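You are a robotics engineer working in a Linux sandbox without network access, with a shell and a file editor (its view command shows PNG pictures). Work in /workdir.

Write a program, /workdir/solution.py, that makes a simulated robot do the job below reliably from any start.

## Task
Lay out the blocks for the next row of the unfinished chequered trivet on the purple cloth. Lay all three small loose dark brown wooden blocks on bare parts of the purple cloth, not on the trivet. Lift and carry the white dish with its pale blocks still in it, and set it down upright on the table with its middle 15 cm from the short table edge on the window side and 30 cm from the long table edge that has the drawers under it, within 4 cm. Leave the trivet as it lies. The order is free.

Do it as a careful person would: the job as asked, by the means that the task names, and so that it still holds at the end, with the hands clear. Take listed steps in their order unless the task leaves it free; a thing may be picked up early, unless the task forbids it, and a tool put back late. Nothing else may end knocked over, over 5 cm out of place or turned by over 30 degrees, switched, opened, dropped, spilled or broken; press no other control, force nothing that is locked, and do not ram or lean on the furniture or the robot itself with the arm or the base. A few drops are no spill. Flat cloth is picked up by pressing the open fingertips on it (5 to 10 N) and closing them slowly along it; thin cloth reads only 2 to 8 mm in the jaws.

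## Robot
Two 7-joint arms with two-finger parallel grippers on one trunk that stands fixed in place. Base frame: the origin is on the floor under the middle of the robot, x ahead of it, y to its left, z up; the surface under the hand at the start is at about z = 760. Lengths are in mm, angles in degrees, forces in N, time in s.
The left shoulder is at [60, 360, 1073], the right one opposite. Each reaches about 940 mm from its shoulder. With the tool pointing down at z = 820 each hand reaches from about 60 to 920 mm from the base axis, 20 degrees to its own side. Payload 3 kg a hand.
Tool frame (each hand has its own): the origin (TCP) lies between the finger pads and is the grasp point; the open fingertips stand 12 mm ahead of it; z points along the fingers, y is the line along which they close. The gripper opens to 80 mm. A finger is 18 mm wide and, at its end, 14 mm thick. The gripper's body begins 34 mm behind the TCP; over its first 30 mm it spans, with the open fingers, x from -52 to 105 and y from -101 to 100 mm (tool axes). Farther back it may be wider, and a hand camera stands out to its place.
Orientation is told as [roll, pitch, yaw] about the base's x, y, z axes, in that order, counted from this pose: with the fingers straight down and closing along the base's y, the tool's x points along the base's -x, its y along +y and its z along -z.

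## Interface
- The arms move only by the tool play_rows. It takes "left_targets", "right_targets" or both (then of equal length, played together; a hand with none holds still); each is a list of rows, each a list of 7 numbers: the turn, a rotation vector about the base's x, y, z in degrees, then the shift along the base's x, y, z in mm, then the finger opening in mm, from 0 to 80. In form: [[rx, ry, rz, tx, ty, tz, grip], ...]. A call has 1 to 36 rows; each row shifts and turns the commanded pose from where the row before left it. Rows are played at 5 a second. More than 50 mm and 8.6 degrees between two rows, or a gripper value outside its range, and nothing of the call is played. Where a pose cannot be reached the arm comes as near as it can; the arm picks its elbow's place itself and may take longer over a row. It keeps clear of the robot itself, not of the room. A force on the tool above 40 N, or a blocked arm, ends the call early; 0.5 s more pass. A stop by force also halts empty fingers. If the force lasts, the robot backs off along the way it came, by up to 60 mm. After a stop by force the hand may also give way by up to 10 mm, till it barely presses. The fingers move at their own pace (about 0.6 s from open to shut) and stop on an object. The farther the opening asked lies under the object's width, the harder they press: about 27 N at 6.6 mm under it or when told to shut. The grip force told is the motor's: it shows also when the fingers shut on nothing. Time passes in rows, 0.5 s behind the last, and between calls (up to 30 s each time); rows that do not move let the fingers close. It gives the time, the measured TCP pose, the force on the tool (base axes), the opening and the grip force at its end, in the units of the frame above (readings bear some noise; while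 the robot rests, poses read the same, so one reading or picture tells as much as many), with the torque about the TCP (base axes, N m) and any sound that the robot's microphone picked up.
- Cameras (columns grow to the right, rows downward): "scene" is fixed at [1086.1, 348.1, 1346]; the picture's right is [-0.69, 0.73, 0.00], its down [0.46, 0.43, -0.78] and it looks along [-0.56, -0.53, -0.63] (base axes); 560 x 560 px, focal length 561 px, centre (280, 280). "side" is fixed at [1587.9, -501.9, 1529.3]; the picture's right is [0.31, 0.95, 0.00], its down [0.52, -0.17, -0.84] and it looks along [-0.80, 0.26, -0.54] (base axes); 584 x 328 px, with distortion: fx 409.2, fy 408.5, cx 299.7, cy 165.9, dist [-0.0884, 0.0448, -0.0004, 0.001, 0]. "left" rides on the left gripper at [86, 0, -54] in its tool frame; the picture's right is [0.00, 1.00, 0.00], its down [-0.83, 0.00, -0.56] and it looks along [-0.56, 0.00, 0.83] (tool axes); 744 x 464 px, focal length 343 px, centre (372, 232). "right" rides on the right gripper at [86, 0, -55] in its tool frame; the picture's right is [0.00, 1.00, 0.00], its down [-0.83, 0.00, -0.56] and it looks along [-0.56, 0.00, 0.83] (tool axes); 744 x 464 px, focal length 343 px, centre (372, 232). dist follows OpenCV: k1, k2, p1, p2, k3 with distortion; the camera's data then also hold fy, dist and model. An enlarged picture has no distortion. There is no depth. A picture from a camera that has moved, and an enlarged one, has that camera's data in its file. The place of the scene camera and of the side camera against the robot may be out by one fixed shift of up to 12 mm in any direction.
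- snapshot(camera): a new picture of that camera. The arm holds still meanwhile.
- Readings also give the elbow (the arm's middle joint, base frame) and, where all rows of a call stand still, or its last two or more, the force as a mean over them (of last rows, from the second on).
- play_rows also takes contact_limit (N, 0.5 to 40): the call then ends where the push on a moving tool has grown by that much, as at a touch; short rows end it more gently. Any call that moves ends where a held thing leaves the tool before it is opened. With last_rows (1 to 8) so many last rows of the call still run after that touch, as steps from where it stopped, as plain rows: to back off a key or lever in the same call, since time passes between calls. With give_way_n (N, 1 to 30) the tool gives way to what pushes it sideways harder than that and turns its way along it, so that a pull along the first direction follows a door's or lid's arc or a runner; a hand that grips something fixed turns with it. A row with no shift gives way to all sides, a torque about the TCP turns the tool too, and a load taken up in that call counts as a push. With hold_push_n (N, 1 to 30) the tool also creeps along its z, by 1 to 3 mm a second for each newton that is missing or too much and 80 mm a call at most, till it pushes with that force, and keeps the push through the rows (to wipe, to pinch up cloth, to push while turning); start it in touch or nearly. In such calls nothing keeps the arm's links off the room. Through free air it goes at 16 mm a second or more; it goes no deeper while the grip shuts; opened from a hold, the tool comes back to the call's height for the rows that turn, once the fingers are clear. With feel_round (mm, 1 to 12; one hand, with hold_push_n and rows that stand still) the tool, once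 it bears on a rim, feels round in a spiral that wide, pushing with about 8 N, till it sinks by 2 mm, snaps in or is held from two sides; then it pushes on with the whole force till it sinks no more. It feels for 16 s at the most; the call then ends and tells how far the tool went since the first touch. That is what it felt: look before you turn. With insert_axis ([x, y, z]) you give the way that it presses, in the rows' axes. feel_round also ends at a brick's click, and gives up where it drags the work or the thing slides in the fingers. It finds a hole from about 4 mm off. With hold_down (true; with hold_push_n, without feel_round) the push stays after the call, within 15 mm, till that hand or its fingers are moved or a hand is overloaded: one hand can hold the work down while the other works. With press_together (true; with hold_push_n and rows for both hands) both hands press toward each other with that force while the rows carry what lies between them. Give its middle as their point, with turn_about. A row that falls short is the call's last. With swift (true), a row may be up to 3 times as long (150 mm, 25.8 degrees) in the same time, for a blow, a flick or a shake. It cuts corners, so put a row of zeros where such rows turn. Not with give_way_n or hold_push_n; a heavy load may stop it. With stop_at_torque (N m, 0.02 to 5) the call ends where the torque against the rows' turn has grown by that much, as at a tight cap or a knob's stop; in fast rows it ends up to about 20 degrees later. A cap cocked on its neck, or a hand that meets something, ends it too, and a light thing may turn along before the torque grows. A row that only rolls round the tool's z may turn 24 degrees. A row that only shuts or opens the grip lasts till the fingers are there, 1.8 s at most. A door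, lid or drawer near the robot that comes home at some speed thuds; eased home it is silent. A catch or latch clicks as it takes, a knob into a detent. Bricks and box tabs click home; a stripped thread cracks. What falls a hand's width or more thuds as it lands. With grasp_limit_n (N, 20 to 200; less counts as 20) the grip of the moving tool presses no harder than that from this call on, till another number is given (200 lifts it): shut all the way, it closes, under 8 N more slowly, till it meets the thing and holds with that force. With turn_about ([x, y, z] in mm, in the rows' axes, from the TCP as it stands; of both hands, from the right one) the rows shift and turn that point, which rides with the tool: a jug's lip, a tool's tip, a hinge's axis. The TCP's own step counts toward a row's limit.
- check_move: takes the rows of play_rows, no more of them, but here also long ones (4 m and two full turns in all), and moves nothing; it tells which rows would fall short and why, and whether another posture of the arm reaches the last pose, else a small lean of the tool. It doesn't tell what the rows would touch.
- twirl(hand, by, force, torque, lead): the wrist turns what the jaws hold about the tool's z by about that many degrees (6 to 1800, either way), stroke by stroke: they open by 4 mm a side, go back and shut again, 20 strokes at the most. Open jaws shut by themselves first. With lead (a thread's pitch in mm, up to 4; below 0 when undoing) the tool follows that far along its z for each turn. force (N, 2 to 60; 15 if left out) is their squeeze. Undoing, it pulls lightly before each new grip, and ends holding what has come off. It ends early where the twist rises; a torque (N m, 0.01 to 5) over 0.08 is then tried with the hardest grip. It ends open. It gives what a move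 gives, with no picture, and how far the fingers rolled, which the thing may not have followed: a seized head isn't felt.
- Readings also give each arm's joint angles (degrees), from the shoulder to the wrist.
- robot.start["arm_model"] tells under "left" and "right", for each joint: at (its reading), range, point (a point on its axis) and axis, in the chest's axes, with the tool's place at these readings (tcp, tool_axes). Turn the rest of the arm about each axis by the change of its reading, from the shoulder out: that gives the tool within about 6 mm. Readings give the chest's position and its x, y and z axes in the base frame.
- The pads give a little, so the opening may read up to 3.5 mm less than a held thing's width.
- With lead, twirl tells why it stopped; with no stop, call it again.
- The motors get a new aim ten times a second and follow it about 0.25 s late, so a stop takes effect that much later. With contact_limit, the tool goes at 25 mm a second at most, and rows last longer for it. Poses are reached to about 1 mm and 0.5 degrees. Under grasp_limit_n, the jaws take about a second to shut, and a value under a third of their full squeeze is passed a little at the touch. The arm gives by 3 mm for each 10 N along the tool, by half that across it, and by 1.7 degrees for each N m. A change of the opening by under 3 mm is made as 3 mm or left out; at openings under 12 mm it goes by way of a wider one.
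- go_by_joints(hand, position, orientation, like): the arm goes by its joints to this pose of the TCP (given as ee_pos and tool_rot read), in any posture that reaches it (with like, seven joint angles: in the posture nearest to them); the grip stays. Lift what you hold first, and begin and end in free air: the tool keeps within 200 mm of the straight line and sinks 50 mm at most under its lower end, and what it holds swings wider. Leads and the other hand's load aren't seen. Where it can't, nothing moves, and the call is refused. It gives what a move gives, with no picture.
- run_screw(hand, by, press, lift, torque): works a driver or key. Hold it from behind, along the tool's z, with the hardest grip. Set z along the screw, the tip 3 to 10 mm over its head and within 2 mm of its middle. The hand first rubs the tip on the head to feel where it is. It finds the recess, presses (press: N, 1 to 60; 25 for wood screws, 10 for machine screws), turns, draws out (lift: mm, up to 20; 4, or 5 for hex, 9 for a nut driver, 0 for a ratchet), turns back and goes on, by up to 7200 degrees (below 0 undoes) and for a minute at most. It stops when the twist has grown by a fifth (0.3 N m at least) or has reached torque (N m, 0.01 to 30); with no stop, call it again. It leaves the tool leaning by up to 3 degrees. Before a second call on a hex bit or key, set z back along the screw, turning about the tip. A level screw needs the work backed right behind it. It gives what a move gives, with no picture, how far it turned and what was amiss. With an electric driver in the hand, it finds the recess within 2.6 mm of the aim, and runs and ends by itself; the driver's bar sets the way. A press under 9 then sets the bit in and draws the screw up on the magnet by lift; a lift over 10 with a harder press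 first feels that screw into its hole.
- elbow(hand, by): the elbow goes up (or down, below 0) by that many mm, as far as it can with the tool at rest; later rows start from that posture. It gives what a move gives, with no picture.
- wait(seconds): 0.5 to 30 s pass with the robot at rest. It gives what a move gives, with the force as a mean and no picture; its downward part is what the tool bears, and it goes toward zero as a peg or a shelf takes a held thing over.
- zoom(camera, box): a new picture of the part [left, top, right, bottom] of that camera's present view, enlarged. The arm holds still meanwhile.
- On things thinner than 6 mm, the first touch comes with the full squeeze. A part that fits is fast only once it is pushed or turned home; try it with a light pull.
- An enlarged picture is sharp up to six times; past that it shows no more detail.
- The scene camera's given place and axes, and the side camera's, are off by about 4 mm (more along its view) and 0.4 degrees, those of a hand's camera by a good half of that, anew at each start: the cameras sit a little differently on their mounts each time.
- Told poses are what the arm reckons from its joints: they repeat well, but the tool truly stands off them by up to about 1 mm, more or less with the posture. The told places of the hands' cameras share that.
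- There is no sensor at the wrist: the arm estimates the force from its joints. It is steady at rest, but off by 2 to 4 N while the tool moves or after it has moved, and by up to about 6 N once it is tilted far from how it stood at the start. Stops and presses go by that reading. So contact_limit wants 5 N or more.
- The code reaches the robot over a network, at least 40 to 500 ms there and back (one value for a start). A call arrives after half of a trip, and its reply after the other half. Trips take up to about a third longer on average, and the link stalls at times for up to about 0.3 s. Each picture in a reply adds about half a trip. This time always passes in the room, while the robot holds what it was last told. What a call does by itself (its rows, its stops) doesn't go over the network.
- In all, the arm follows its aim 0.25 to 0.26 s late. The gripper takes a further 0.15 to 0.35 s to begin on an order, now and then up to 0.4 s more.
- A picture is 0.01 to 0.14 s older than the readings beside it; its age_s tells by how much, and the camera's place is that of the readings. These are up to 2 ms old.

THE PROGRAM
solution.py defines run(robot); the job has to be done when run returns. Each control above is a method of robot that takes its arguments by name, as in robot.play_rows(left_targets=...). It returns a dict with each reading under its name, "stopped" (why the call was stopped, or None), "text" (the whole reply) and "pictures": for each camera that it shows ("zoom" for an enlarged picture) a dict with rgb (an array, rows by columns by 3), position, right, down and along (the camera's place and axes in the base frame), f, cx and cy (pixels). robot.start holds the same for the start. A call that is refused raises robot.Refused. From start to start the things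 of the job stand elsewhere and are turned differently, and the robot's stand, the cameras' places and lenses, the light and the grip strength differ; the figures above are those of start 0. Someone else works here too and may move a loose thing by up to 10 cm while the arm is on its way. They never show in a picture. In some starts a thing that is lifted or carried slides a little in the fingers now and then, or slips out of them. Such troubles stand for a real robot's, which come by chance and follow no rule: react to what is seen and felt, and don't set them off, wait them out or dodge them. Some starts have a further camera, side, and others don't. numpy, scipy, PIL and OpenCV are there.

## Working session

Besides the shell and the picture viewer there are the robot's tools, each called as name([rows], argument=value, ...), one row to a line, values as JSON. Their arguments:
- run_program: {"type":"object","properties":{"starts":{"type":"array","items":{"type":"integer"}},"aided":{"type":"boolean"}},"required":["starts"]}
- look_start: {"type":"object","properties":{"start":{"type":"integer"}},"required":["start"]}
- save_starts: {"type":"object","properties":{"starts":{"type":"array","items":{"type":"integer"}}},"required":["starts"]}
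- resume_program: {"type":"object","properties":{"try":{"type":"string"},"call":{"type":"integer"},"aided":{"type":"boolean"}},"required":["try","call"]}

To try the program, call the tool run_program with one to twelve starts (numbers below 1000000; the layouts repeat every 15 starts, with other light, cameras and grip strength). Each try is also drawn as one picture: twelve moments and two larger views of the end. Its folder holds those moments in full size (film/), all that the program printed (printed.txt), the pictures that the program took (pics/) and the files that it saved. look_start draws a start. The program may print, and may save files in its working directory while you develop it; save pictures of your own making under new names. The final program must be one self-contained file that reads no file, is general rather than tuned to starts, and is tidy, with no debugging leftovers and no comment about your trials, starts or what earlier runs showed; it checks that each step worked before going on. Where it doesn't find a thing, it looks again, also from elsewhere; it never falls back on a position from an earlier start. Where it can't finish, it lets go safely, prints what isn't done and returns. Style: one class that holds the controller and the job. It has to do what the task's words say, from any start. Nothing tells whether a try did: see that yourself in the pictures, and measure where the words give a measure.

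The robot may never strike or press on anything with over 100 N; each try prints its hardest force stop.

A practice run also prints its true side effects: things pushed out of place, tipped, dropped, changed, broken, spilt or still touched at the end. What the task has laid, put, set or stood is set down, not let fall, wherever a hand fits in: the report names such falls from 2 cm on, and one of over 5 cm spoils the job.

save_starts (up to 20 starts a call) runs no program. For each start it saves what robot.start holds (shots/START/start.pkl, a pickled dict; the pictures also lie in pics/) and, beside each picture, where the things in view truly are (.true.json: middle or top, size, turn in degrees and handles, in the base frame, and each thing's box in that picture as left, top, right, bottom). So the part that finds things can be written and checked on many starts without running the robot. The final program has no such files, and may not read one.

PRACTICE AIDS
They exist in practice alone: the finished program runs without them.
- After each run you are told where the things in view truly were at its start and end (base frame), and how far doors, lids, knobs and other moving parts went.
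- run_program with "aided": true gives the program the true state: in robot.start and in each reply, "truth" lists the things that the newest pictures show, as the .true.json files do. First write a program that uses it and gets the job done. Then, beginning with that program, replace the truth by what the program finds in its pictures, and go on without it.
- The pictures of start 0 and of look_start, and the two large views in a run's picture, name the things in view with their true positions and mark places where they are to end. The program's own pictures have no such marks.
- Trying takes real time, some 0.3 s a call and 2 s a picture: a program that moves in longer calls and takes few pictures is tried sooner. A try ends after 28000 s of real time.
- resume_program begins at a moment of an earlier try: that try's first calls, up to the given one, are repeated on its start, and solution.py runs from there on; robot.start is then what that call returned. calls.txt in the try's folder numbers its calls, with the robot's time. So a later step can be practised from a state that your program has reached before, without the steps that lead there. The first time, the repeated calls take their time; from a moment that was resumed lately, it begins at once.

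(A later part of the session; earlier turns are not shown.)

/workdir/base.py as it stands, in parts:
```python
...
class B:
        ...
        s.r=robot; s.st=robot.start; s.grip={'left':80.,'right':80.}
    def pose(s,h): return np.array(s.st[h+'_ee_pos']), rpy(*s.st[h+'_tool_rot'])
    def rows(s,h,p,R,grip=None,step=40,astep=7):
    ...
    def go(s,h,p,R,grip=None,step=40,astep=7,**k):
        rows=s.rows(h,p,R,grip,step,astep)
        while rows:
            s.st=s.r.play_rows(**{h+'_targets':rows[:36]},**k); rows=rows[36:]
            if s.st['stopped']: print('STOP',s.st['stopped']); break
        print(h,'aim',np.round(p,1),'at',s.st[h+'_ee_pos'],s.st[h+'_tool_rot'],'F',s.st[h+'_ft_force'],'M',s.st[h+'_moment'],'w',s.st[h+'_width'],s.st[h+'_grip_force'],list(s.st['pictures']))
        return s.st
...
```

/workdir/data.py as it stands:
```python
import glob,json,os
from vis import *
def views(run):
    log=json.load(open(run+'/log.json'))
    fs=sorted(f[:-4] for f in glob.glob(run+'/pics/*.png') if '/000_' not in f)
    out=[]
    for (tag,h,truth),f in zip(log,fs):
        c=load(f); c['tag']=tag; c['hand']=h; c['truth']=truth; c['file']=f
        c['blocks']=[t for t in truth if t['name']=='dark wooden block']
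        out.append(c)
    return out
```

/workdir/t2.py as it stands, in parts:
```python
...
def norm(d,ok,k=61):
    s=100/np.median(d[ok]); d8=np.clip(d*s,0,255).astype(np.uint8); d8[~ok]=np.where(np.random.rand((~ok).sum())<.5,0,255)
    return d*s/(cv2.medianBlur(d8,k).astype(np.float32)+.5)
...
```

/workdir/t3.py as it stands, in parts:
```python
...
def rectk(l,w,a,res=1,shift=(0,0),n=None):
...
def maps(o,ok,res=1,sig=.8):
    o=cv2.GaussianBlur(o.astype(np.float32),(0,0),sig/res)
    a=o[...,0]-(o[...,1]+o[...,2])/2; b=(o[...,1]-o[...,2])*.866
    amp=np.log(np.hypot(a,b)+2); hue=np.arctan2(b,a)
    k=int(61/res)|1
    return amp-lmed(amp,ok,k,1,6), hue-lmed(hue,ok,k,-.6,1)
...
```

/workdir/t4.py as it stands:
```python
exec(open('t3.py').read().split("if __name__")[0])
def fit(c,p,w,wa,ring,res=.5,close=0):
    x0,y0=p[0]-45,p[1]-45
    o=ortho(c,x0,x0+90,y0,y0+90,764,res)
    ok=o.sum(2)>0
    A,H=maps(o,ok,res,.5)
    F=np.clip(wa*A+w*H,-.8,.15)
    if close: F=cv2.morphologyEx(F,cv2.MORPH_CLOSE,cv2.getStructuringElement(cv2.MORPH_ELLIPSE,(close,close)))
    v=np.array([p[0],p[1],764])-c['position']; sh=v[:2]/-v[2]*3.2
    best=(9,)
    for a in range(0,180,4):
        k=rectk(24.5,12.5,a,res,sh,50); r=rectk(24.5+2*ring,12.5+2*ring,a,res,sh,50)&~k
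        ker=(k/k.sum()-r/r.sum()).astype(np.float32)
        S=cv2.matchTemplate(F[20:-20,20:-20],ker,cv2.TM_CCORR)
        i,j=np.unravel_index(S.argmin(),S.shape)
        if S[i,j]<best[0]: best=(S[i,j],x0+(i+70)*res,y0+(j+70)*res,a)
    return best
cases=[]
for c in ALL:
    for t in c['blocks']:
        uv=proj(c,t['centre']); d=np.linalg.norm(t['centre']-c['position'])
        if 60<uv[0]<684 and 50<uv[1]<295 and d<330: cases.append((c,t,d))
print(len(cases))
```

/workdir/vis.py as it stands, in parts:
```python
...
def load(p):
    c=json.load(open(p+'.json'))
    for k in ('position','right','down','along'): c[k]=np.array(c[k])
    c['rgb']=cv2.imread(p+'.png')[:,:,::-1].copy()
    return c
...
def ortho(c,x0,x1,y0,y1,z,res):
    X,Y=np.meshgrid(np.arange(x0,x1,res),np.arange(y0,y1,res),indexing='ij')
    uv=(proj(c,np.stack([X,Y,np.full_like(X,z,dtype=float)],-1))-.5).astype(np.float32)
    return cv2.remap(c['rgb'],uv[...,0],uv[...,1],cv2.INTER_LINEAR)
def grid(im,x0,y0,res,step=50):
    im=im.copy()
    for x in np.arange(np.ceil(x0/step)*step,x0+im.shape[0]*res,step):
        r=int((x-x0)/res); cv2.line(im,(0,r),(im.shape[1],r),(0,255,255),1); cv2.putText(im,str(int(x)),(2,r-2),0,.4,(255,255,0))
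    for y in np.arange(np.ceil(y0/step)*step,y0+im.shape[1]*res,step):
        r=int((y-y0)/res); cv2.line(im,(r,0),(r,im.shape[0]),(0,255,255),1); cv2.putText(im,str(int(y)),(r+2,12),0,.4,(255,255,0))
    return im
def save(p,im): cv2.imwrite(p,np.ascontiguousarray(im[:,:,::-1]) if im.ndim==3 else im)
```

View /workdir/v/a.png

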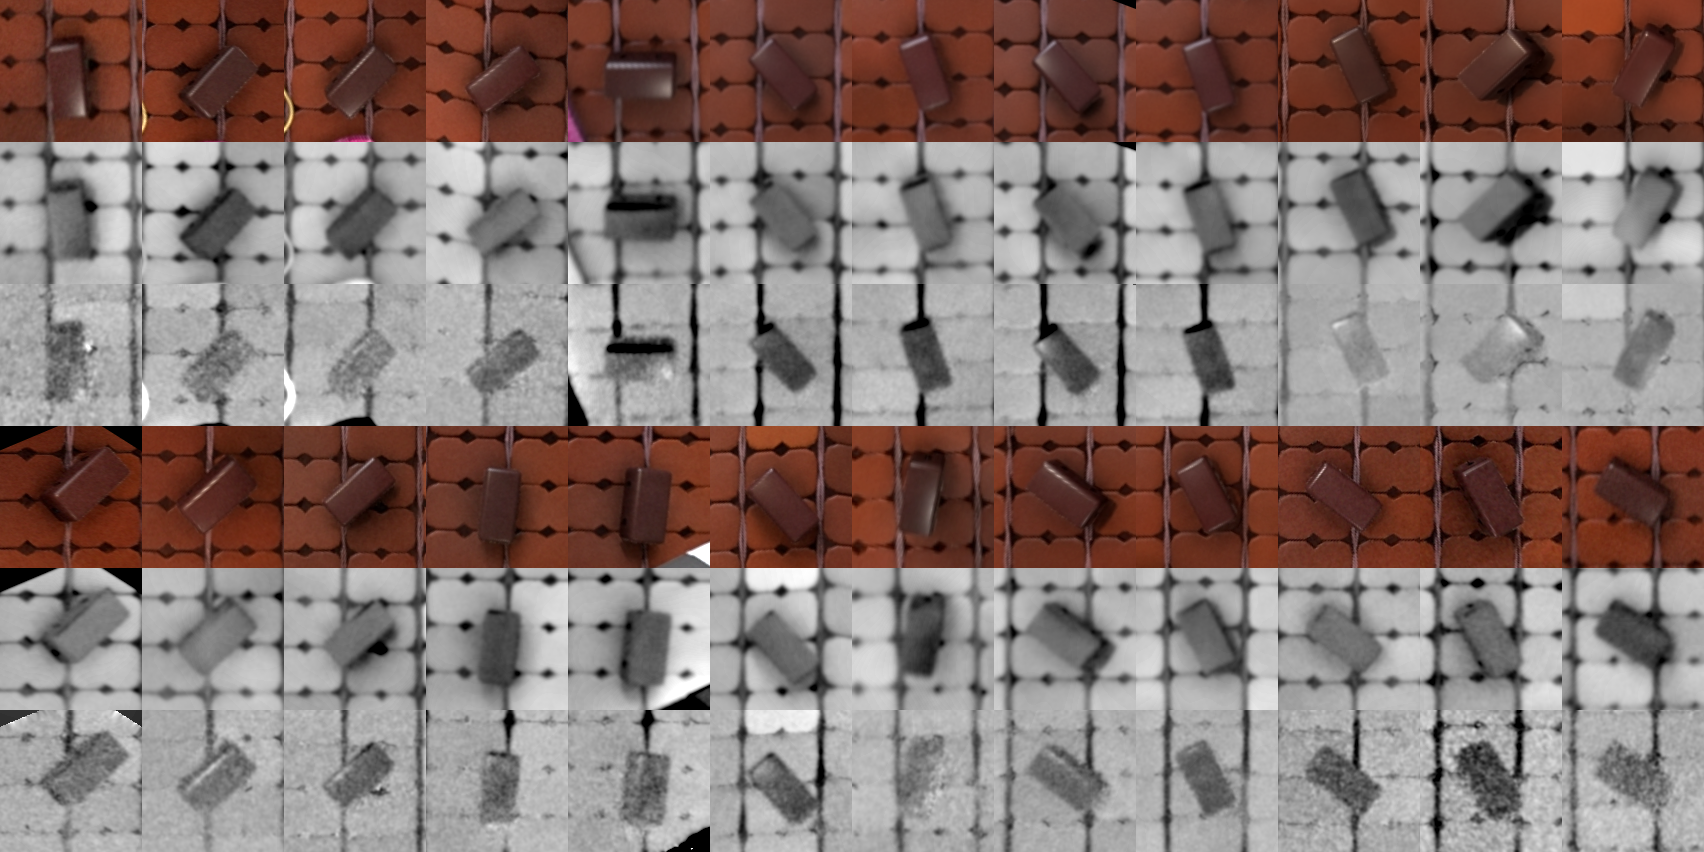

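```bash
cd /workdir; cat > t5.py <<'E'
exec(open('t4.py').read())
res=.5
P=[]
for c,t,d in cases:
    p=np.array(t['centre'][:2])+[2,-1]; x0,y0=p[0]-45,p[1]-45
    o=ortho(c,x0,x0+90,y0,y0+90,767,res); ok=o.sum(2)>0
    A,H=maps(o,ok,res,.5)
    g=cv2.GaussianBlur(o.astype(np.float32),(0,0),1)
    S=np.log((g[...,0]+3)/(g[...,2]+3)); S-=np.median(S[ok])
    v=np.array([p[0],p[1],767])-c['position']; sh=v[:2]/-v[2]
    P.append((A,H,S,sh,x0,y0,t,d))
def fit2(F,sh,x0,y0,ring,side):
    best=(9,)
    for a in range(0,180,4):
        k=rectk(24.5,12.5,a,res,(0,0),50)
        sil=rectk(24.5,12.5,a,res,sh*3,50); sil=np.roll(sil,tuple(np.round(-sh*3/res).astype(int)),(0,1))|k
        r=(cv2.dilate(sil.astype(np.uint8),cv2.getStructuringElement(cv2.MORPH_ELLIPSE,(int(ring*2/res)+1,)*2))>0)&~sil
        kk=k+side*(sil&~k)
        ker=(kk/kk.sum()-r/r.sum()).astype(np.float32)
        S=cv2.matchTemplate(F[20:-20,20:-20],ker,cv2.TM_CCORR)
        i,j=np.unravel_index(S.argmin(),S.shape)
        if S[i,j]<best[0]: best=(S[i,j],x0+(i+70)*res,y0+(j+70)*res,a)
    return best
for wa,wh,ws,lo,hi,ring,side in ((0,0,1,-.4,.05,3,0),(0,2,1,-.5,.05,3,0),(.3,2,1,-.5,0,3,0),(.3,2,1,-.5,0,3,.5),(.3,2,1,-.4,-.1,3,.5),(.3,2,1,-.5,0,2,.3),(.5,2,1,-.6,-.1,3,.5),(.3,1,1,-.5,0,3,.5),(.3,3,.6,-.5,0,3,.5)):
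    E=[]
    for A,H,S,sh,x0,y0,t,d in P:
        s,x,y,a=fit2(np.clip(wa*A+wh*H+ws*S,lo,hi),sh,x0,y0,ring,side)
        E.append((x-t['centre'][0],y-t['centre'][1],(a-t['yaw']+90)%180-90,d,s))
    E=np.array(E)
    for m in (E[:,3]<220,E[:,3]>=220):
        e=E[m]; print((wa,wh,ws,lo,hi,ring,side),m.sum(),'pos rms',e[:,:2].std(0).round(1),'mean',e[:,:2].mean(0).round(1),'max',np.hypot(e[:,0],e[:,1]).max().round(1),'ang',e[:,2].std().round(1),np.sort(abs(e[:,2]))[-3:],'score',e[:,4].max().round(2))
E
python3 t5.py
```

```text
66
(0, 0, 1, -0.4, 0.05, 3, 0) 36 pos rms [1.9 2. ] mean [-0.3  0.2] max 7.1 ang 10.9 [14. 42. 42.] score -0.17
(0, 0, 1, -0.4, 0.05, 3, 0) 30 pos rms [2.4 2.5] mean [-0.1 -0.1] max 8.7 ang 9.2 [10. 15. 46.] score -0.17
(0, 2, 1, -0.5, 0.05, 3, 0) 36 pos rms [2.  1.8] mean [-0.4  0.4] max 6.7 ang 4.0 [ 8. 12. 14.] score -0.29
(0, 2, 1, -0.5, 0.05, 3, 0) 30 pos rms [2.4 2.1] mean [-0.2  0.1] max 6.0 ang 4.1 [ 6. 10. 15.] score -0.27
(0.3, 2, 1, -0.5, 0, 3, 0) 36 pos rms [1.9 1.8] mean [-0.2  0.6] max 6.7 ang 4.3 [11. 12. 16.] score -0.23
(0.3, 2, 1, -0.5, 0, 3, 0) 30 pos rms [2.6 2.1] mean [-0.1 -0.2] max 6.9 ang 17.5 [10. 42. 87.] score -0.23
(0.3, 2, 1, -0.5, 0, 3, 0.5) 36 pos rms [1.9 1.8] mean [-0.   0.5] max 6.7 ang 4.3 [ 8. 14. 16.] score -0.23
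(0.3, 2, 1, -0.5, 0, 3, 0.5) 30 pos rms [2.4 2. ] mean [-0.2 -0.1] max 6.3 ang 9.6 [10. 25. 42.] score -0.22
(0.3, 2, 1, -0.4, -0.1, 3, 0.5) 36 pos rms [1.9 1.9] mean [-0.1  0.4] max 6.7 ang 8.1 [11. 16. 42.] score -0.14
(0.3, 2, 1, -0.4, -0.1, 3, 0.5) 30 pos rms [2.4 2. ] mean [-0.2 -0.1] max 6.3 ang 9.5 [10. 25. 42.] score -0.15
(0.3, 2, 1, -0.5, 0, 2, 0.3) 36 pos rms [1.9 2. ] mean [-0.1  0.4] max 6.7 ang 8.5 [14. 16. 42.] score -0.21
(0.3, 2, 1, -0.5, 0, 2, 0.3) 30 pos rms [2.6 2.1] mean [-0.  -0.2] max 6.9 ang 17.7 [14. 42. 87.] score -0.22
(0.5, 2, 1, -0.6, -0.1, 3, 0.5) 36 pos rms [2.  1.8] mean [-0.1  0.7] max 6.7 ang 4.3 [11. 12. 16.] score -0.25
(0.5, 2, 1, -0.6, -0.1, 3, 0.5) 30 pos rms [2.5 2. ] mean [-0.3  0. ] max 6.3 ang 9.5 [10. 25. 42.] score -0.24
(0.3, 1, 1, -0.5, 0, 3, 0.5) 36 pos rms [1.9 1.9] mean [-0.   0.5] max 6.7 ang 5.0 [12. 14. 16.] score -0.24
(0.3, 1, 1, -0.5, 0, 3, 0.5) 30 pos rms [2.4 2.3] mean [-0.1  0.1] max 7.1 ang 8.7 [10. 15. 42.] score -0.22
(0.3, 3, 0.6, -0.5, 0, 3, 0.5) 36 pos rms [1.9 1.8] mean [-0.2  0.6] max 6.7 ang 4.2 [ 8. 11. 16.] score -0.24
(0.3, 3, 0.6, -0.5, 0, 3, 0.5) 30 pos rms [2.4 2. ] mean [-0.3 -0. ] max 6.3 ang 9.6 [10. 25. 42.] score -0.23
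```

```bash
cd /workdir; cat > job.py <<'E'
"""Lay the three dark blocks on the purple cloth, then carry the white dish to its place.

A pose is [x, y, z, roll, pitch, yaw] in the base frame, with the yaw not wrapped. Pictures of
the hand cameras are turned into plan views of the table, whose rows run along x and whose
columns run along y.
"""
import itertools
from collections import namedtuple

import cv2
import numpy as np
from scipy.optimize import least_squares
from scipy.spatial.transform import Rotation

HANDS = ("left", "right")
SIDE = {"left": 1, "right": -1}

# The robot.
SHOULDER = np.array([60.0, 360.0, 1073.0])
TOOL_LENGTH, WRIST_OFFSET = 207.0, 88.0
EASY_STRETCH, FULL_STRETCH = 704.0, 716.0       # from the shoulder to the wrist
YAW_RANGE = (-192.0, 100.0)                     # of the left hand, from the line of its arm
TOOL_DOWN = np.diag([-1.0, 1.0, -1.0])
CAMERA_AT = np.array([86.0, 0.0, -54.0])
SIGHT_LINE = np.array([-0.43, 0.0, 0.903])      # middle of the view that the fingers leave free
FINGER_ROW = 318                                # picture row at which the fingers begin
FINGER_WIDTH, FINGER_THICKNESS, FINGER_TIP = 18.0, 14.0, 12.0
TOUCH = 7.0

# The things.
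TABLE_Z = 760.0
CLOTH_THICKNESS = 2.7
BLOCK_COUNT = 3
BLOCK_LENGTH, BLOCK_WIDTH, BLOCK_HEIGHT = 25.0, 13.0, 8.0
DISH_RADIUS, DISH_HEIGHT = 81.5, 25.0
DISH_FROM_SHORT_EDGE, DISH_FROM_LONG_EDGE = 150.0, 300.0

# The handling.
BLOCK_LIFT, RELEASE_PLAY = 18.0, 3.5
DISH_LIFT, DISH_TOLERANCE = 38.0, 22.0
RIM_LEAN, WALL_LEAN = 22.0, 36.0                # of the tool: at the table, and under way

# The map of the table, one cell a millimetre.
MAP_ORIGIN = np.array([400.0, -760.0])
MAP_SHAPE = (760, 1460)

Block = namedtuple("Block", "xy angle contrast")
Grasp = namedtuple("Grasp", "hand pose opening width cost")
View = namedtuple("View", "picture rgb seen mat cloth")


class TrivetJob:
    """The controller of both arms and the job that it does."""

    def __init__(self, robot):
        self.robot = robot
        self.state = robot.start
        self.aim = {hand: self.measured(hand) for hand in HANDS}
        self.opening = {hand: 80.0 for hand in HANDS}
        self.mount_error = {hand: np.zeros(6) for hand in HANDS}
        self.active = None
        self.plain = np.zeros(MAP_SHAPE, bool)      # bare mat, as last seen
        self.purple = np.zeros(MAP_SHAPE, bool)     # bare cloth, as last seen
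        self.outline = np.zeros(MAP_SHAPE, bool)    # the whole cloth
        self.trivet = np.zeros(MAP_SHAPE, bool)
        self.blocks = []
        self.dish = None
        self.corner = self.inward = None

    # ------------------------------------------------------------------ geometry

    @staticmethod
    def turn(pose):
        return Rotation.from_euler("xyz", pose[3:], degrees=True)

    def tool_axes(self, pose):
        return self.turn(pose).as_matrix() @ TOOL_DOWN

    @staticmethod
    def heading(angle):
        return np.array([np.cos(np.radians(angle)), np.sin(np.radians(angle))])

    @staticmethod
    def shoulder(hand):
        return SHOULDER * [1, SIDE[hand], 1]

    def bearing(self, hand, point):
        dx, dy = point[:2] - self.shoulder(hand)[:2]
        return np.degrees(np.arctan2(dy, dx))

    @staticmethod
    def raised(pose, height):
        return pose + [0, 0, height, 0, 0, 0]

    def drawn_back(self, pose, distance):
        return pose - np.r_[distance * self.tool_axes(pose)[:, 2], 0, 0, 0]

    def stretch(self, hand, pose):
        """How far the wrist has to be from the shoulder for this pose."""
        axis = self.tool_axes(pose)[:, 2]
        span = pose[:3] - TOOL_LENGTH * axis - self.shoulder(hand)
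        along = span @ axis
        return np.hypot(along, np.linalg.norm(span - along * axis) - WRIST_OFFSET)

    def yaws(self, hand, point, yaw, period=360):
        """The equivalents of a yaw that the wrist allows at this point."""
        options = yaw + period * np.arange(-720 // period, 720 // period + 1)
        twist = SIDE[hand] * (options - self.bearing(hand, point))
        return options[(twist >= YAW_RANGE[0]) & (twist <= YAW_RANGE[1])]

    def within_reach(self, hand, pose):
        """The pose, drawn toward the shoulder if the arm is too short for it."""
        pose = pose.copy()
        while (excess := self.stretch(hand, pose) - FULL_STRETCH) > 0:
            pose[:2] -= (excess + 0.1) * self.heading(self.bearing(hand, pose))
        return pose

    def rectangle(self, xy, angle, length, width, across=0.0):
        """Points that cover a rectangle lying along the angle, shifted across it."""
        u, v = np.meshgrid(np.linspace(-length, length, 5) / 2,
                           np.linspace(-width, width, 4) / 2 + across)
        return (np.asarray(xy)[..., None, :] + u.reshape(-1, 1) * self.heading(angle)
                + v.reshape(-1, 1) * self.heading(angle + 90))

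    def fingertips(self, xy, yaw, opening):
        offset = (opening + FINGER_THICKNESS) / 2
        return np.concatenate([self.rectangle(xy, yaw, FINGER_WIDTH, FINGER_THICKNESS, across)
                               for across in (-offset, offset)], axis=-2)

    def gap_to_block(self, points, xy, angle):
        """The distance of each point from a block's outline."""
        offset = points - xy
        return np.hypot(np.maximum(abs(offset @ self.heading(angle)) - BLOCK_LENGTH / 2, 0),
                        np.maximum(abs(offset @ self.heading(angle + 90)) - BLOCK_WIDTH / 2, 0))

    # ------------------------------------------------------------------ motion

    def measured(self, hand):
        pose = np.r_[self.state[hand + "_ee_pos"], self.state[hand + "_tool_rot"]]
        rough_yaw = self.bearing(hand, pose) + SIDE[hand] * self.state[hand + "_joint angles"][6]
        pose[5] += 360 * round((rough_yaw - pose[5]) / 360)
        return pose

    def width(self, hand):
        return self.state[hand + "_width"]

    def holding(self, hand):
        return self.opening[hand] == 0 and self.width(hand) > 2

    def move(self, hand, *poses, pace=35.0, **options):
        """Go straight from pose to pose, by pace mm a row. True if the last one was reached."""
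        path = [self.aim[hand]]
        for pose in poses:
            start, span = path[-1], pose - path[-1]
            size = np.linalg.norm(span[:3]) + 5.5 * np.linalg.norm(span[3:])
            shares = np.linspace(0, 1, int(size / pace) + 2)[1:]
            path += [self.within_reach(hand, start + share * span) for share in shares]
        rows = [[*(self.turn(b) * self.turn(a).inv()).as_rotvec(degrees=True).tolist(),
                 *(b - a)[:3].tolist(), self.opening[hand]] for a, b in zip(path, path[1:])]
        for first in range(0, len(rows), 36):
            self.state = self.robot.play_rows(**{hand + "_targets": rows[first:first + 36]},
                                              **options)
            if self.state["stopped"]:
                break
        miss = self.measured(hand) - path[-1]
        arrived = not self.state["stopped"] and abs(miss[:3]).max() < 3 and abs(miss[3:]).max() < 2
        self.aim[hand] = path[-1] if arrived else self.measured(hand)
        return arrived

    def grip(self, hand, opening):
        self.opening[hand] = float(opening)
        self.state = self.robot.play_rows(**{hand + "_targets": [[0] * 6 + [float(opening)]]})

    def travel(self, hand, pose):
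        """Take an empty hand to a pose over everything on the table, the other out of its way."""
        if self.active != hand:
            for other in HANDS:
                if other != hand:
                    self.park(other)
            self.active = hand
        start = self.aim[hand]
        far = np.linalg.norm((pose - start)[:2]) > 120 or abs(pose - start)[3:].max() > 60
        height = TABLE_Z + (110 if far else 60)
        ends = [self.raised(end, height - end[2]) for end in (start, pose) if end[2] < height]
        return self.move(hand, *ends, pose) or self.move(hand, pose)

    def park(self, hand):
        rest = np.array([430.0, SIDE[hand] * 520.0, TABLE_Z + 240, 0, 0, 0])
        start = self.aim[hand]
        if abs(start - rest).max() > 5:
            self.move(hand, self.raised(start, max(TABLE_Z + 150 - start[2], 0)), rest)
        if self.active == hand:
            self.active = None

    def lower(self, hand, pose, pace=3.0):
        """Go gently to a pose, stopping at a touch. Returns how much higher the tool stayed."""
        self.move(hand, pose, pace=pace, contact_limit=TOUCH)
        return self.aim[hand][2] - pose[2]

    # ------------------------------------------------------------------ pictures

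    @staticmethod
    def camera(picture, error):
        """The place of a camera and the matrix that takes a direction to its pixel."""
        axes = np.array([picture["right"], picture["down"], picture["along"]], float).T
        place = picture["position"] + axes @ error[:3]
        axes = axes @ Rotation.from_rotvec(error[3:], degrees=True).as_matrix()
        lens = np.array([[picture["f"], 0, picture["cx"] - 0.5],
                         [0, picture["f"], picture["cy"] - 0.5], [0, 0, 1]])
        return place, lens @ axes.T

    def homography(self, picture, z, error=None):
        """The matrix that takes (x, y, 1) at the height z to a pixel."""
        place, matrix = self.camera(picture, picture["error"] if error is None else error)
        return matrix @ np.array([[1, 0, -place[0]], [0, 1, -place[1]], [0, 0, z - place[2]]])

    @staticmethod
    def apply(matrix, points):
        mapped = points @ matrix[:, :2].T + matrix[:, 2]
        return mapped[..., :2] / mapped[..., 2:]

    def plan_view(self, picture, z, origin=MAP_ORIGIN, shape=MAP_SHAPE, cell=1.0):
        """The picture as seen from straight above at the height z, and where it shows well."""
        cells = np.array([[0, cell, origin[0]], [cell, 0, origin[1]], [0, 0, 1]])
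        matrix = self.homography(picture, z) @ cells
        usable = np.zeros(picture["rgb"].shape[:2], np.uint8)
        usable[2:FINGER_ROW, 2:-2] = 255
        rgb, seen = (cv2.warpPerspective(image, matrix, shape[::-1],
                                         flags=cv2.INTER_LINEAR | cv2.WARP_INVERSE_MAP)
                     for image in (np.ascontiguousarray(picture["rgb"]), usable))
        x, y = np.ogrid[:shape[0], :shape[1]]
        place = picture["position"]
        aside = np.hypot(origin[0] + cell * x - place[0], origin[1] + cell * y - place[1])
        return rgb.astype(np.float32), (seen == 255) & (aside < 2.0 * (place[2] - z))

    @staticmethod
    def at(grid, points):
        """The values of a map at points of the table."""
        cells = np.rint(np.asarray(points) - MAP_ORIGIN).astype(int)
        cells = np.clip(cells, 0, np.array(MAP_SHAPE) - 1)
        return grid[cells[..., 0], cells[..., 1]]

    @staticmethod
    def points_of(mask):
        return np.argwhere(mask) + MAP_ORIGIN

    @staticmethod
    def morph(mask, operation, size):
        disc = cv2.getStructuringElement(cv2.MORPH_ELLIPSE, (size, size))
        return cv2.morphologyEx(mask.astype(np.uint8), operation, disc) > 0

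    @staticmethod
    def room_in(mask):
        """For each cell, how far it is from the nearest one outside the mask."""
        return cv2.distanceTransform(mask.astype(np.uint8), cv2.DIST_L2, 5)

    @staticmethod
    def patches(mask, least=1):
        """The connected parts of a mask with at least so many cells, the largest first."""
        count, labels, stats, _ = cv2.connectedComponentsWithStats(mask.astype(np.uint8))
        areas = stats[:, cv2.CC_STAT_AREA]
        return [labels == i for i in sorted(range(1, count), key=lambda i: -areas[i])
                if areas[i] >= least]

    @staticmethod
    def colours(rgb):
        """Logarithm of the chroma, hue angle and logarithm of red over blue."""
        red, green, blue = np.moveaxis(rgb, -1, 0)
        a, b = red - (green + blue) / 2, 0.866 * (green - blue)
        return np.log(np.hypot(a, b) + 2), np.arctan2(b, a), np.log((red + 3) / (blue + 3))

    @staticmethod
    def is_purple(rgb):
        red, green, blue = np.moveaxis(rgb, -1, 0)
        purple = (blue - green > 0.22 * red + 2) & (red > 1.3 * green) & (red > blue)
        return purple & (red > 0.42 * np.median(red[purple])) if purple.any() else purple

    def is_mat(self, rgb):
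        """Cells of the red-brown mat, with its grooves and cords."""
        smooth = cv2.medianBlur(rgb.astype(np.uint8), 7).astype(np.float32)
        _, hue, redness = self.colours(smooth)
        likely = (redness > 0.6) & (hue > -0.1) & (hue < 0.42)
        if not likely.any():
            return likely
        mat = (abs(hue - np.median(hue[likely])) < 0.2) & (redness > 0.6 * np.median(redness[likely]))
        return self.morph(self.morph(mat, cv2.MORPH_CLOSE, 7), cv2.MORPH_OPEN, 9)

    def look(self, hand):
        """Take a picture and bring the maps and the list of blocks up to date."""
        picture = dict(self.robot.snapshot(camera=hand)["pictures"][hand],
                       error=self.mount_error[hand])
        rgb, seen = self.plan_view(picture, TABLE_Z + CLOTH_THICKNESS)
        cloth = self.is_purple(cv2.GaussianBlur(rgb, (0, 0), 0.6)) & seen
        view = View(picture, rgb, seen, self.is_mat(rgb) & seen & ~cloth, cloth)
        inner = self.room_in(seen)
        self.plain[inner > 4] = view.mat[inner > 4]
        self.purple[seen] = cloth[seen]
        found = self.find_blocks(view)
        self.blocks = found + [old for old in self.blocks if self.at(inner, old.xy) < 25
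                               and all(np.linalg.norm(old.xy - new.xy) > 12 for new in found)]
        return view

    def view_pose(self, hand, xy, distance, yaws=None):
        """The handiest pose from which the camera looks steeply down on a point."""
        if yaws is None:
            yaws = self.bearing(hand, xy) - SIDE[hand] * np.array([0, 180])
        best, least = None, np.inf
        for yaw, pitch in itertools.product(yaws, range(-10, 41, 5)):
            pose = np.array([0.0, 0, 0, 0, pitch, yaw])
            pose[:3] = np.r_[xy, TABLE_Z] - self.tool_axes(pose) @ (CAMERA_AT + distance * SIGHT_LINE)
            cost = (abs(pitch - 25) + 0.2 * abs(yaw - self.aim[hand][5])
                    + 2 * max(self.stretch(hand, pose) - EASY_STRETCH, 0))
            if cost < least:
                best, least = pose, cost
        return self.within_reach(hand, best)

    def look_at(self, xy, distance, hand=None, yaws=None):
        hand = hand or self.nearer_hand(xy)
        self.travel(hand, self.view_pose(hand, np.asarray(xy, float), distance, yaws))
        return self.look(hand)

    def nearer_hand(self, xy):
        """The hand that is out already if the point is well within its reach, else the nearer."""
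        distance = {hand: np.linalg.norm(xy - self.shoulder(hand)[:2]) for hand in HANDS}
        if self.active and distance[self.active] < 800:
            return self.active
        return min(HANDS, key=distance.get)

    def survey(self, attempt=0, until=lambda: False):
        """Look over all that the arms reach; each further attempt does so from other places."""
        shift = 55 * self.heading(140 * attempt) * (attempt > 0)
        for hand in ("left", "right"):
            for x, y in ((620, 340), (820, 340), (820, 100), (620, 100))[::SIDE[hand]]:
                xy = np.array([x, SIDE[hand] * y - 30]) + shift
                self.note_dish(self.look_at(xy, 300, hand, [(0, 25, -25)[attempt % 3]]))
                if until():
                    return

    def calibrate(self, hand):
        """Find how the camera really sits, from views of the mat with the wrist turned."""
        xy = self.clear_place(np.array([660.0, SIDE[hand] * 130.0]), 70)
        if xy is None:
            return
        pictures = [self.look_at(xy, 190, hand, [self.bearing(hand, xy) + twist]).picture
                    for twist in (-75, -25, 25, 75)]
        pairs = [(a, b, *self.match_mat(a, b, xy)) for a, b in zip(pictures, pictures[1:])]
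        pairs = [pair for pair in pairs if len(pair[2]) >= 6]

        def misfit(error):
            gaps = [self.apply(np.linalg.inv(self.homography(a, TABLE_Z, error)), in_a)
                    - self.apply(np.linalg.inv(self.homography(b, TABLE_Z, error)), in_b)
                    for a, b, in_a, in_b in pairs]
            return np.r_[np.concatenate(gaps).ravel(), error[:3] / 3, error[3:] / 0.15]

        if len(pairs) >= 2:
            error = least_squares(misfit, np.zeros(6), loss="soft_l1").x
            if np.linalg.norm(error[:3]) < 14:
                self.mount_error[hand] = error

    def match_mat(self, first, second, xy):
        """Pixels of two pictures that show the same points of the mat round xy."""
        cell, half, search = 0.5, 30, 14
        origin, shape = xy - 100, (400, 400)
        (a, seen_a), (b, seen_b) = (self.plan_view(picture, TABLE_Z, origin, shape, cell)
                                    for picture in (first, second))
        usable = seen_a & seen_b & self.is_mat(cv2.blur(a, (5, 5)))
        a, b = (red - cv2.GaussianBlur(red, (0, 0), 8) for red in (a[..., 0], b[..., 0]))
        reach = half + search
        matches = []
        for i, j in itertools.product(range(reach, shape[0] - reach, 24), repeat=2):
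            window = np.s_[i - reach:i + reach + 1, j - reach:j + reach + 1]
            if usable[window].mean() > 0.97:
                fit = cv2.matchTemplate(b[window], a[i - half:i + half + 1, j - half:j + half + 1],
                                        cv2.TM_CCOEFF_NORMED)
                shift = np.array(np.unravel_index(fit.argmax(), fit.shape)) - search
                if fit.max() > 0.6 and abs(shift).max() < search:
                    matches.append([(i, j), (i, j) + shift])
        points = origin + cell * np.reshape(matches, (-1, 2, 2))
        return (self.apply(self.homography(first, TABLE_Z), points[:, 0]),
                self.apply(self.homography(second, TABLE_Z), points[:, 1]))

    def clear_place(self, near, room, allowed=lambda xy: True):
        """The allowed point nearest to near that has so much bare mat all round."""
        points = self.points_of(self.room_in(self.plain) >= room)
        points = points[(points % 10 == 0).all(axis=1)]
        for xy in points[np.argsort(np.linalg.norm(points - near, axis=1))]:
            if allowed(xy) and all(np.linalg.norm(xy - block.xy) > 55 for block in self.blocks):
                return xy
        return None

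    # ------------------------------------------------------------------ finding the table's corner

    def find_corner(self):
        """Measure the corner between the short edge before the robot and the long edge at its left."""
        table = self.patches(self.morph(self.plain, cv2.MORPH_OPEN, 31))
        if not table:
            return False
        points = self.points_of(table[0])
        corner = points[np.argmax(points @ [-1, 1])]
        for attempt in range(4):
            view = self.look_at(corner + [25 + 10 * attempt, -50], 330, "left", [0])
            edges = [self.fit_edge(view, axis, corner) for axis in (0, 1)]
            if all(edge is not None for edge in edges):
                normals = np.array([normal for normal, _ in edges])
                found = np.linalg.solve(normals, [offset for _, offset in edges])
                settled = np.linalg.norm(found - corner) < 35
                corner = found
                if settled and abs(normals[0] @ normals[1]) < 0.08:
                    self.corner, self.inward = corner, normals
                    return True
        return False

    def fit_edge(self, view, axis, corner):
        """The inward normal and offset of the table's near (axis 0) or left (axis 1) edge."""
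        red, green, blue = np.moveaxis(cv2.blur(view.rgb, (3, 3)), -1, 0)
        brown = self.morph((red > 1.45 * np.maximum(green, blue)) & view.seen, cv2.MORPH_CLOSE, 7)
        table = self.patches(self.morph(brown, cv2.MORPH_OPEN, 15))
        if not table:
            return None
        outward = np.array([-1, 0] if axis == 0 else [0, 1])
        beyond = np.roll(~table[0] & (self.room_in(view.seen) > 10), -outward, (0, 1))
        points = self.points_of(table[0] & beyond)
        along = abs(points - corner)[:, 1 - axis]
        points = points[(along > 20) & (along < 260) & (abs(points - corner)[:, axis] < 120)]
        if len(points) < 60:
            return None
        dx, dy, x, y = cv2.fitLine(points.astype(np.float32), cv2.DIST_L1, 0, 0.01, 0.01).ravel()
        normal = np.array([dy, -dx]) * np.sign(np.array([dy, -dx]) @ -outward)
        straight = np.mean(abs((points - [x, y]) @ normal) < 4) > 0.6
        return (normal, normal @ [x, y]) if straight else None

    # ------------------------------------------------------------------ finding the cloth and blocks

    def find_cloth(self):
        """Map the cloth's outline and the trivet on it."""
        for distance in (270, 330):
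            parts = self.patches(self.morph(self.purple, cv2.MORPH_CLOSE, 9), 2000)
            if not parts:
                return False
            points = self.points_of(parts[0])
            view = self.look_at((points.min(axis=0) + points.max(axis=0)) / 2, distance, "right")
            parts = self.patches(self.morph(view.cloth, cv2.MORPH_CLOSE, 9), 400)
            if not parts:
                continue
            cells = np.argwhere(np.any(parts, axis=0))[:, ::-1].astype(np.int32)
            outline = cv2.fillConvexPoly(np.zeros(MAP_SHAPE, np.uint8), cv2.convexHull(cells), 1) > 0
            covered = self.patches(self.morph(outline & ~view.cloth, cv2.MORPH_OPEN, 9), 3000)
            if covered and self.room_in(view.seen)[outline].min() > 3:
                self.outline = outline
                self.trivet = self.morph(covered[0], cv2.MORPH_CLOSE, 15)
                return True
        return False

    @staticmethod
    def local_median(values, valid, low, high):
        """The median of the valid values within 30 cells, or of all of them where few are near."""
        scaled = np.clip((values - low) / (high - low) * 255, 0, 255).astype(np.uint8)
        overall = np.median(scaled[valid])
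        scaled[~valid] = np.indices(values.shape).sum(axis=0)[~valid] % 2 * 255
        median = cv2.medianBlur(scaled, 61).astype(np.float32)
        median[cv2.blur(valid.astype(np.float32), (61, 61)) < 0.1] = overall
        return median / 255 * (high - low) + low

    def block_mask(self, length, width, angle, radius, cell=1.0):
        x, y = cell * np.mgrid[-radius:radius + 1, -radius:radius + 1]
        c, s = self.heading(angle)
        return (abs(c * x + s * y) <= length / 2) & (abs(c * y - s * x) <= width / 2)

    def find_blocks(self, view):
        """Dark blocks: patches of their size that are duller and less orange than the mat."""
        if view.mat.sum() < 2000:
            return []
        chroma, hue, _ = self.colours(cv2.GaussianBlur(view.rgb, (0, 0), 0.8))
        tone = (chroma - self.local_median(chroma, view.mat, 1, 6)
                + 3 * (hue - self.local_median(hue, view.mat, -0.6, 1)))
        tone = np.where(view.cloth | ~view.seen, 0, np.clip(tone, -1.5, 0.3)).astype(np.float32)
        tone = cv2.GaussianBlur(tone, (0, 0), 1)
        score = np.min([cv2.dilate(tone, self.block_mask(17, 6, angle, 9).astype(np.uint8))
                        for angle in range(0, 180, 15)], axis=0)
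        count, _, stats, centres = cv2.connectedComponentsWithStats((score < -0.33).astype(np.uint8))
        blocks = []
        for i in range(1, count):
            xy = centres[i][::-1] + MAP_ORIGIN
            if stats[i, cv2.CC_STAT_AREA] < 500 and not self.at(self.trivet, xy):
                block = self.fit_block(view, xy)
                if block and all(np.linalg.norm(block.xy - other.xy) > 10 for other in blocks):
                    blocks.append(block)
        return blocks

    def fit_block(self, view, xy):
        """Fit a block's top face near xy; None if no block lies free there."""
        cell, radius, z = 0.5, 44, TABLE_Z + BLOCK_HEIGHT - 1
        if self.at(self.outline, xy):
            z += CLOTH_THICKNESS
        origin = xy - 36
        rgb, seen = self.plan_view(view.picture, z, origin, (145, 145), cell)
        rgb = cv2.GaussianBlur(rgb, (0, 0), 1)
        _, hue, redness = self.colours(rgb)
        _, mat_hue, mat_redness = self.colours(np.median(view.rgb[view.mat], axis=0))
        tone = redness - mat_redness + 2 * (hue - mat_hue)
        around = origin + cell * np.moveaxis(np.indices(seen.shape), 0, -1)
        mat = self.at(view.mat, around)
        if mat.mean() > 0.2:
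            tone -= np.median(tone[mat])
        purple = self.is_purple(rgb) & self.at(self.morph(view.cloth, cv2.MORPH_DILATE, 9), around)
        tone = np.where(purple | ~seen, 0.05, np.clip(tone, -0.5, 0.05)).astype(np.float32)
        sight = np.r_[xy, z] - view.picture["position"]
        foot = sight[:2] / sight[2] * (BLOCK_HEIGHT - 2) / cell
        best = (np.inf,)
        for angle in range(0, 180, 3):
            top = self.block_mask(BLOCK_LENGTH - 0.5, BLOCK_WIDTH - 0.5, angle, radius, cell)
            body = np.any([np.roll(top, np.rint(share * foot).astype(int), (0, 1))
                           for share in (0, 0.5, 1)], axis=0)
            ring = self.morph(body, cv2.MORPH_DILATE, 13) & ~body
            fit = cv2.matchTemplate(tone, np.float32(top / top.sum() - ring / ring.sum()), cv2.TM_CCORR)
            if fit.min() < best[0]:
                best = (fit.min(), np.unravel_index(fit.argmin(), fit.shape), angle)
        block = Block(origin + cell * (np.array(best[1]) + radius), float(best[2]), -float(best[0]))
        circle = block.xy + 24 * self.heading(np.arange(0, 360, 10)).T
        free = self.at((view.mat | view.cloth) & ~self.trivet, circle).mean() > 0.55
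        face = self.at(view.rgb, self.rectangle(block.xy, block.angle, 16, 6))
        dark = np.median(face[:, 0]) < 1.15 * np.median(view.rgb[view.mat][:, 0])
        whole = self.at(view.seen, self.rectangle(block.xy, block.angle, 31, 19)).all()
        apart = not self.at(self.trivet, block.xy)
        return block if block.contrast > 0.2 and free and dark and whole and apart else None

    def is_laid(self, block):
        points = self.rectangle(block.xy, block.angle, BLOCK_LENGTH - 2, BLOCK_WIDTH - 2)
        return self.at(self.outline & ~self.trivet, points).all()

    def laid_blocks(self):
        return [block for block in self.blocks if self.is_laid(block)]

    def loose_blocks(self):
        return [block for block in self.blocks
                if not self.is_laid(block) and not self.at(self.trivet, block.xy)]

    def block_near(self, xy, within):
        near = [block for block in self.blocks if np.linalg.norm(block.xy - xy) < within]
        return min(near, key=lambda block: np.linalg.norm(block.xy - xy), default=None)

    def look_at_cloth(self):
        """Look closely at the widest bare part of the cloth and at the blocks laid so far."""
        wide = self.morph(self.outline & ~self.trivet, cv2.MORPH_OPEN, 31)
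        parts = self.patches(wide) or [self.outline]
        return self.look_at(self.points_of(parts[0]).mean(axis=0), 190, "right")

    # ------------------------------------------------------------------ planning for the blocks

    def choose_spot(self, view, count):
        """Where the next block goes, so that it and those after it have the most room."""
        bare = self.room_in(self.morph(view.cloth, cv2.MORPH_OPEN, 3) & self.outline)
        raised = self.morph(self.outline, cv2.MORPH_ERODE, 9) & ~view.cloth
        clear = self.room_in(~self.morph(raised, cv2.MORPH_OPEN, 3))
        centres = self.points_of(bare > BLOCK_WIDTH / 2)
        centres = centres[(centres % 2 == 0).all(axis=1)]
        centres = centres[np.linalg.norm(centres - self.shoulder("right")[:2], axis=1) < 840]
        (_, _), _, tilt = cv2.minAreaRect(self.points_of(self.outline).astype(np.float32))
        spots, outlines, room = [], [], []
        for angle in (tilt, tilt - 90):
            block = self.rectangle(centres, angle, BLOCK_LENGTH, BLOCK_WIDTH)
            fingers = self.fingertips(centres, angle, BLOCK_WIDTH + 2 * RELEASE_PLAY)
            margin = np.minimum(self.at(bare, block).min(axis=1), self.at(clear, fingers).min(axis=1))
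            for i in np.flatnonzero(margin > 1):
                if self.placings("right", centres[i], angle, -15):
                    spots.append(Block(centres[i], angle, 0.0))
                    outlines.append(np.concatenate([block[i], fingers[i]]))
                    room.append(margin[i])
        if not spots:
            return None
        gaps = np.array([self.gap_to_block(np.array(outlines), spot.xy, spot.angle).min(axis=1)
                         for spot in spots])
        for wanted in range(count, 0, -1):
            margin, first = self.roomiest(np.array(room), gaps, wanted)
            if margin > 1:
                return spots[first]
        return None

    def roomiest(self, room, gaps, count):
        """The largest margin that so many spots can have together, and the first of them."""
        if count == 1:
            return room.max(), room.argmax()
        best, first = 0.0, None
        for i in np.argsort(-room):
            if room[i] <= best:
                break
            margin, _ = self.roomiest(np.minimum(np.minimum(room, room[i]), gaps[i]), gaps, count - 1)
            if margin > best:
                best, first = margin, i
        return best, first

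    @staticmethod
    def touch_height(pitch):
        """The height of the TCP at which the fingertips meet the table."""
        lean = np.radians(pitch)
        return TABLE_Z + FINGER_TIP * np.cos(lean) + FINGER_WIDTH / 2 * abs(np.sin(lean))

    def placings(self, hand, xy, angle, pitch):
        """The poses in which a hand with this pitch reaches a spot with the tool along the angle."""
        poses = [np.r_[xy, self.touch_height(pitch), 0, pitch, yaw]
                 for yaw in self.yaws(hand, xy, angle, 180)]
        return [pose for pose in poses if self.stretch(hand, pose) < EASY_STRETCH + 6]

    def grasps(self, block, awkward):
        """Ways to take a block, the best first.

        Plain ones close across its middle. Awkward ones may also close along it, askew or off its
        middle, where the closing jaw sweeps it in: that reaches farther and into tight places.
        """
        clear = self.room_in(self.plain | self.purple
                             | (np.hypot(*(np.indices(MAP_SHAPE).T + MAP_ORIGIN - block.xy).T) < 17))
        others = [other for other in self.blocks if other is not block]
        ways = [(0, 0, 0, 0)]
        if awkward:
            ways = itertools.product((0, 90), (0, -12, 12), (0, -12, 12, -22, 22), (0, -3, 3))
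        found = []
        for quarter, skew, aside, short in ways:
            width = BLOCK_LENGTH if quarter else BLOCK_WIDTH
            opening = min(width + 2 * abs(aside) + (18 if skew else 14), 80)
            angle = block.angle + quarter + skew
            xy = block.xy + aside * self.heading(angle + 90) + short * self.heading(angle)
            tips = self.fingertips(xy, angle, opening)
            gap = min([self.gap_to_block(tips, other.xy, other.angle).min() for other in others] + [9])
            cost = (quarter / 9 + abs(skew) + abs(aside) / 2 + 3 * abs(short)
                    + 15 * max(4 - gap, 0) + 10 * max(3 - self.at(clear, tips).min(), 0))
            for hand, pitch in itertools.product(HANDS, (0, -8, -15, -21, 8, 15, 25, 33, 39, 44)):
                if np.linalg.norm(xy - self.shoulder(hand)[:2]) > 900:
                    continue
                for yaw in self.yaws(hand, xy, angle, 180):
                    pose = np.r_[xy, self.touch_height(pitch), 0, pitch, yaw]
                    strain = self.stretch(hand, pose) - EASY_STRETCH
                    if strain < FULL_STRETCH - EASY_STRETCH - 1:
                        effort = abs(pitch) / 2 + 2 * max(strain, 0) + abs(yaw - self.bearing(hand, xy)) / 20
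                        found.append(Grasp(hand, pose, opening, width, cost + effort))
        return sorted(found, key=lambda grasp: grasp.cost)

    def plan_transfer(self, block, spot):
        """A grasp and the pose to carry it to: on the spot, or else where the other hand gets at it."""
        direct = [(grasp.cost + abs(place[5] - grasp.pose[5]) / 20, grasp, place)
                  for grasp in self.grasps(block, awkward=False)
                  for place in self.placings(grasp.hand, spot.xy, spot.angle, grasp.pose[4])]
        cost, grasp, place = min(direct, key=lambda plan: plan[0], default=(np.inf, None, None))
        if cost < 50:
            return grasp, place
        for first in self.grasps(block, awkward=True)[:10]:
            def placed(xy):
                return np.r_[xy, first.pose[2:5], first.pose[5] + self.bearing(first.hand, xy)
                             - self.bearing(first.hand, first.pose)]

            def handy(xy):
                return (np.linalg.norm(xy - self.shoulder("right")[:2]) < 750
                        and self.stretch(first.hand, placed(xy)) < EASY_STRETCH)

            xy = self.clear_place(block.xy, 55, handy)
            if xy is not None and first.cost + 15 < cost:
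                return first, placed(xy)
        return grasp, place

    # ------------------------------------------------------------------ handling the blocks

    def pick_block(self, block, grasp):
        """Take the block and lift it. Returns the height at which it was gripped, or None."""
        hand, pose = grasp.hand, grasp.pose
        above = self.raised(pose, BLOCK_HEIGHT + 5)
        self.opening[hand] = grasp.opening
        if not self.travel(hand, self.drawn_back(above, 45)):
            return None
        self.look(hand)
        if self.block_near(block.xy, 5) is None:
            return None
        self.move(hand, above, pace=15)
        if self.lower(hand, self.raised(pose, -4)) > 4 + CLOTH_THICKNESS + 1.5:
            self.move(hand, above)
            return None
        self.move(hand, self.raised(self.aim[hand], 1.3))
        self.grip(hand, 0)
        height = self.measured(hand)[2]
        if not BLOCK_HEIGHT - 3 < self.width(hand) < grasp.width + 2.5:
            self.grip(hand, grasp.opening)
            self.move(hand, self.raised(above, 20))
            return None
        self.move(hand, self.raised(self.aim[hand], BLOCK_LIFT), pace=10)
        return height

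    def carry_block(self, hand, place):
        """Carry the block low and round the front of the trivet, to just over the place."""
        start = self.aim[hand]
        end = np.r_[place[:2], start[2], place[3:]]
        lane = self.points_of(self.trivet)[:, 0].min() - 45
        turning_in = np.r_[min(start[0], lane), start[1:]]
        turning_out = np.r_[min(end[0], lane), end[1:]]
        return self.move(hand, turning_in, turning_out, end, pace=22) and self.holding(hand)

    def set_block_down(self, hand, pose):
        """Lower the block to the pose without pressing it on, let go and rise."""
        if self.holding(hand) and self.lower(hand, pose, pace=2.5) > 0.3:
            touched = self.aim[hand]
            self.move(hand, self.raised(touched, 5), self.raised(touched, 1.5), pace=2)
        self.grip(hand, max(self.width(hand) + 0.8, BLOCK_WIDTH) + 2 * RELEASE_PLAY)
        self.move(hand, self.raised(self.aim[hand], 35), pace=12)

    def transfer(self, block, spot):
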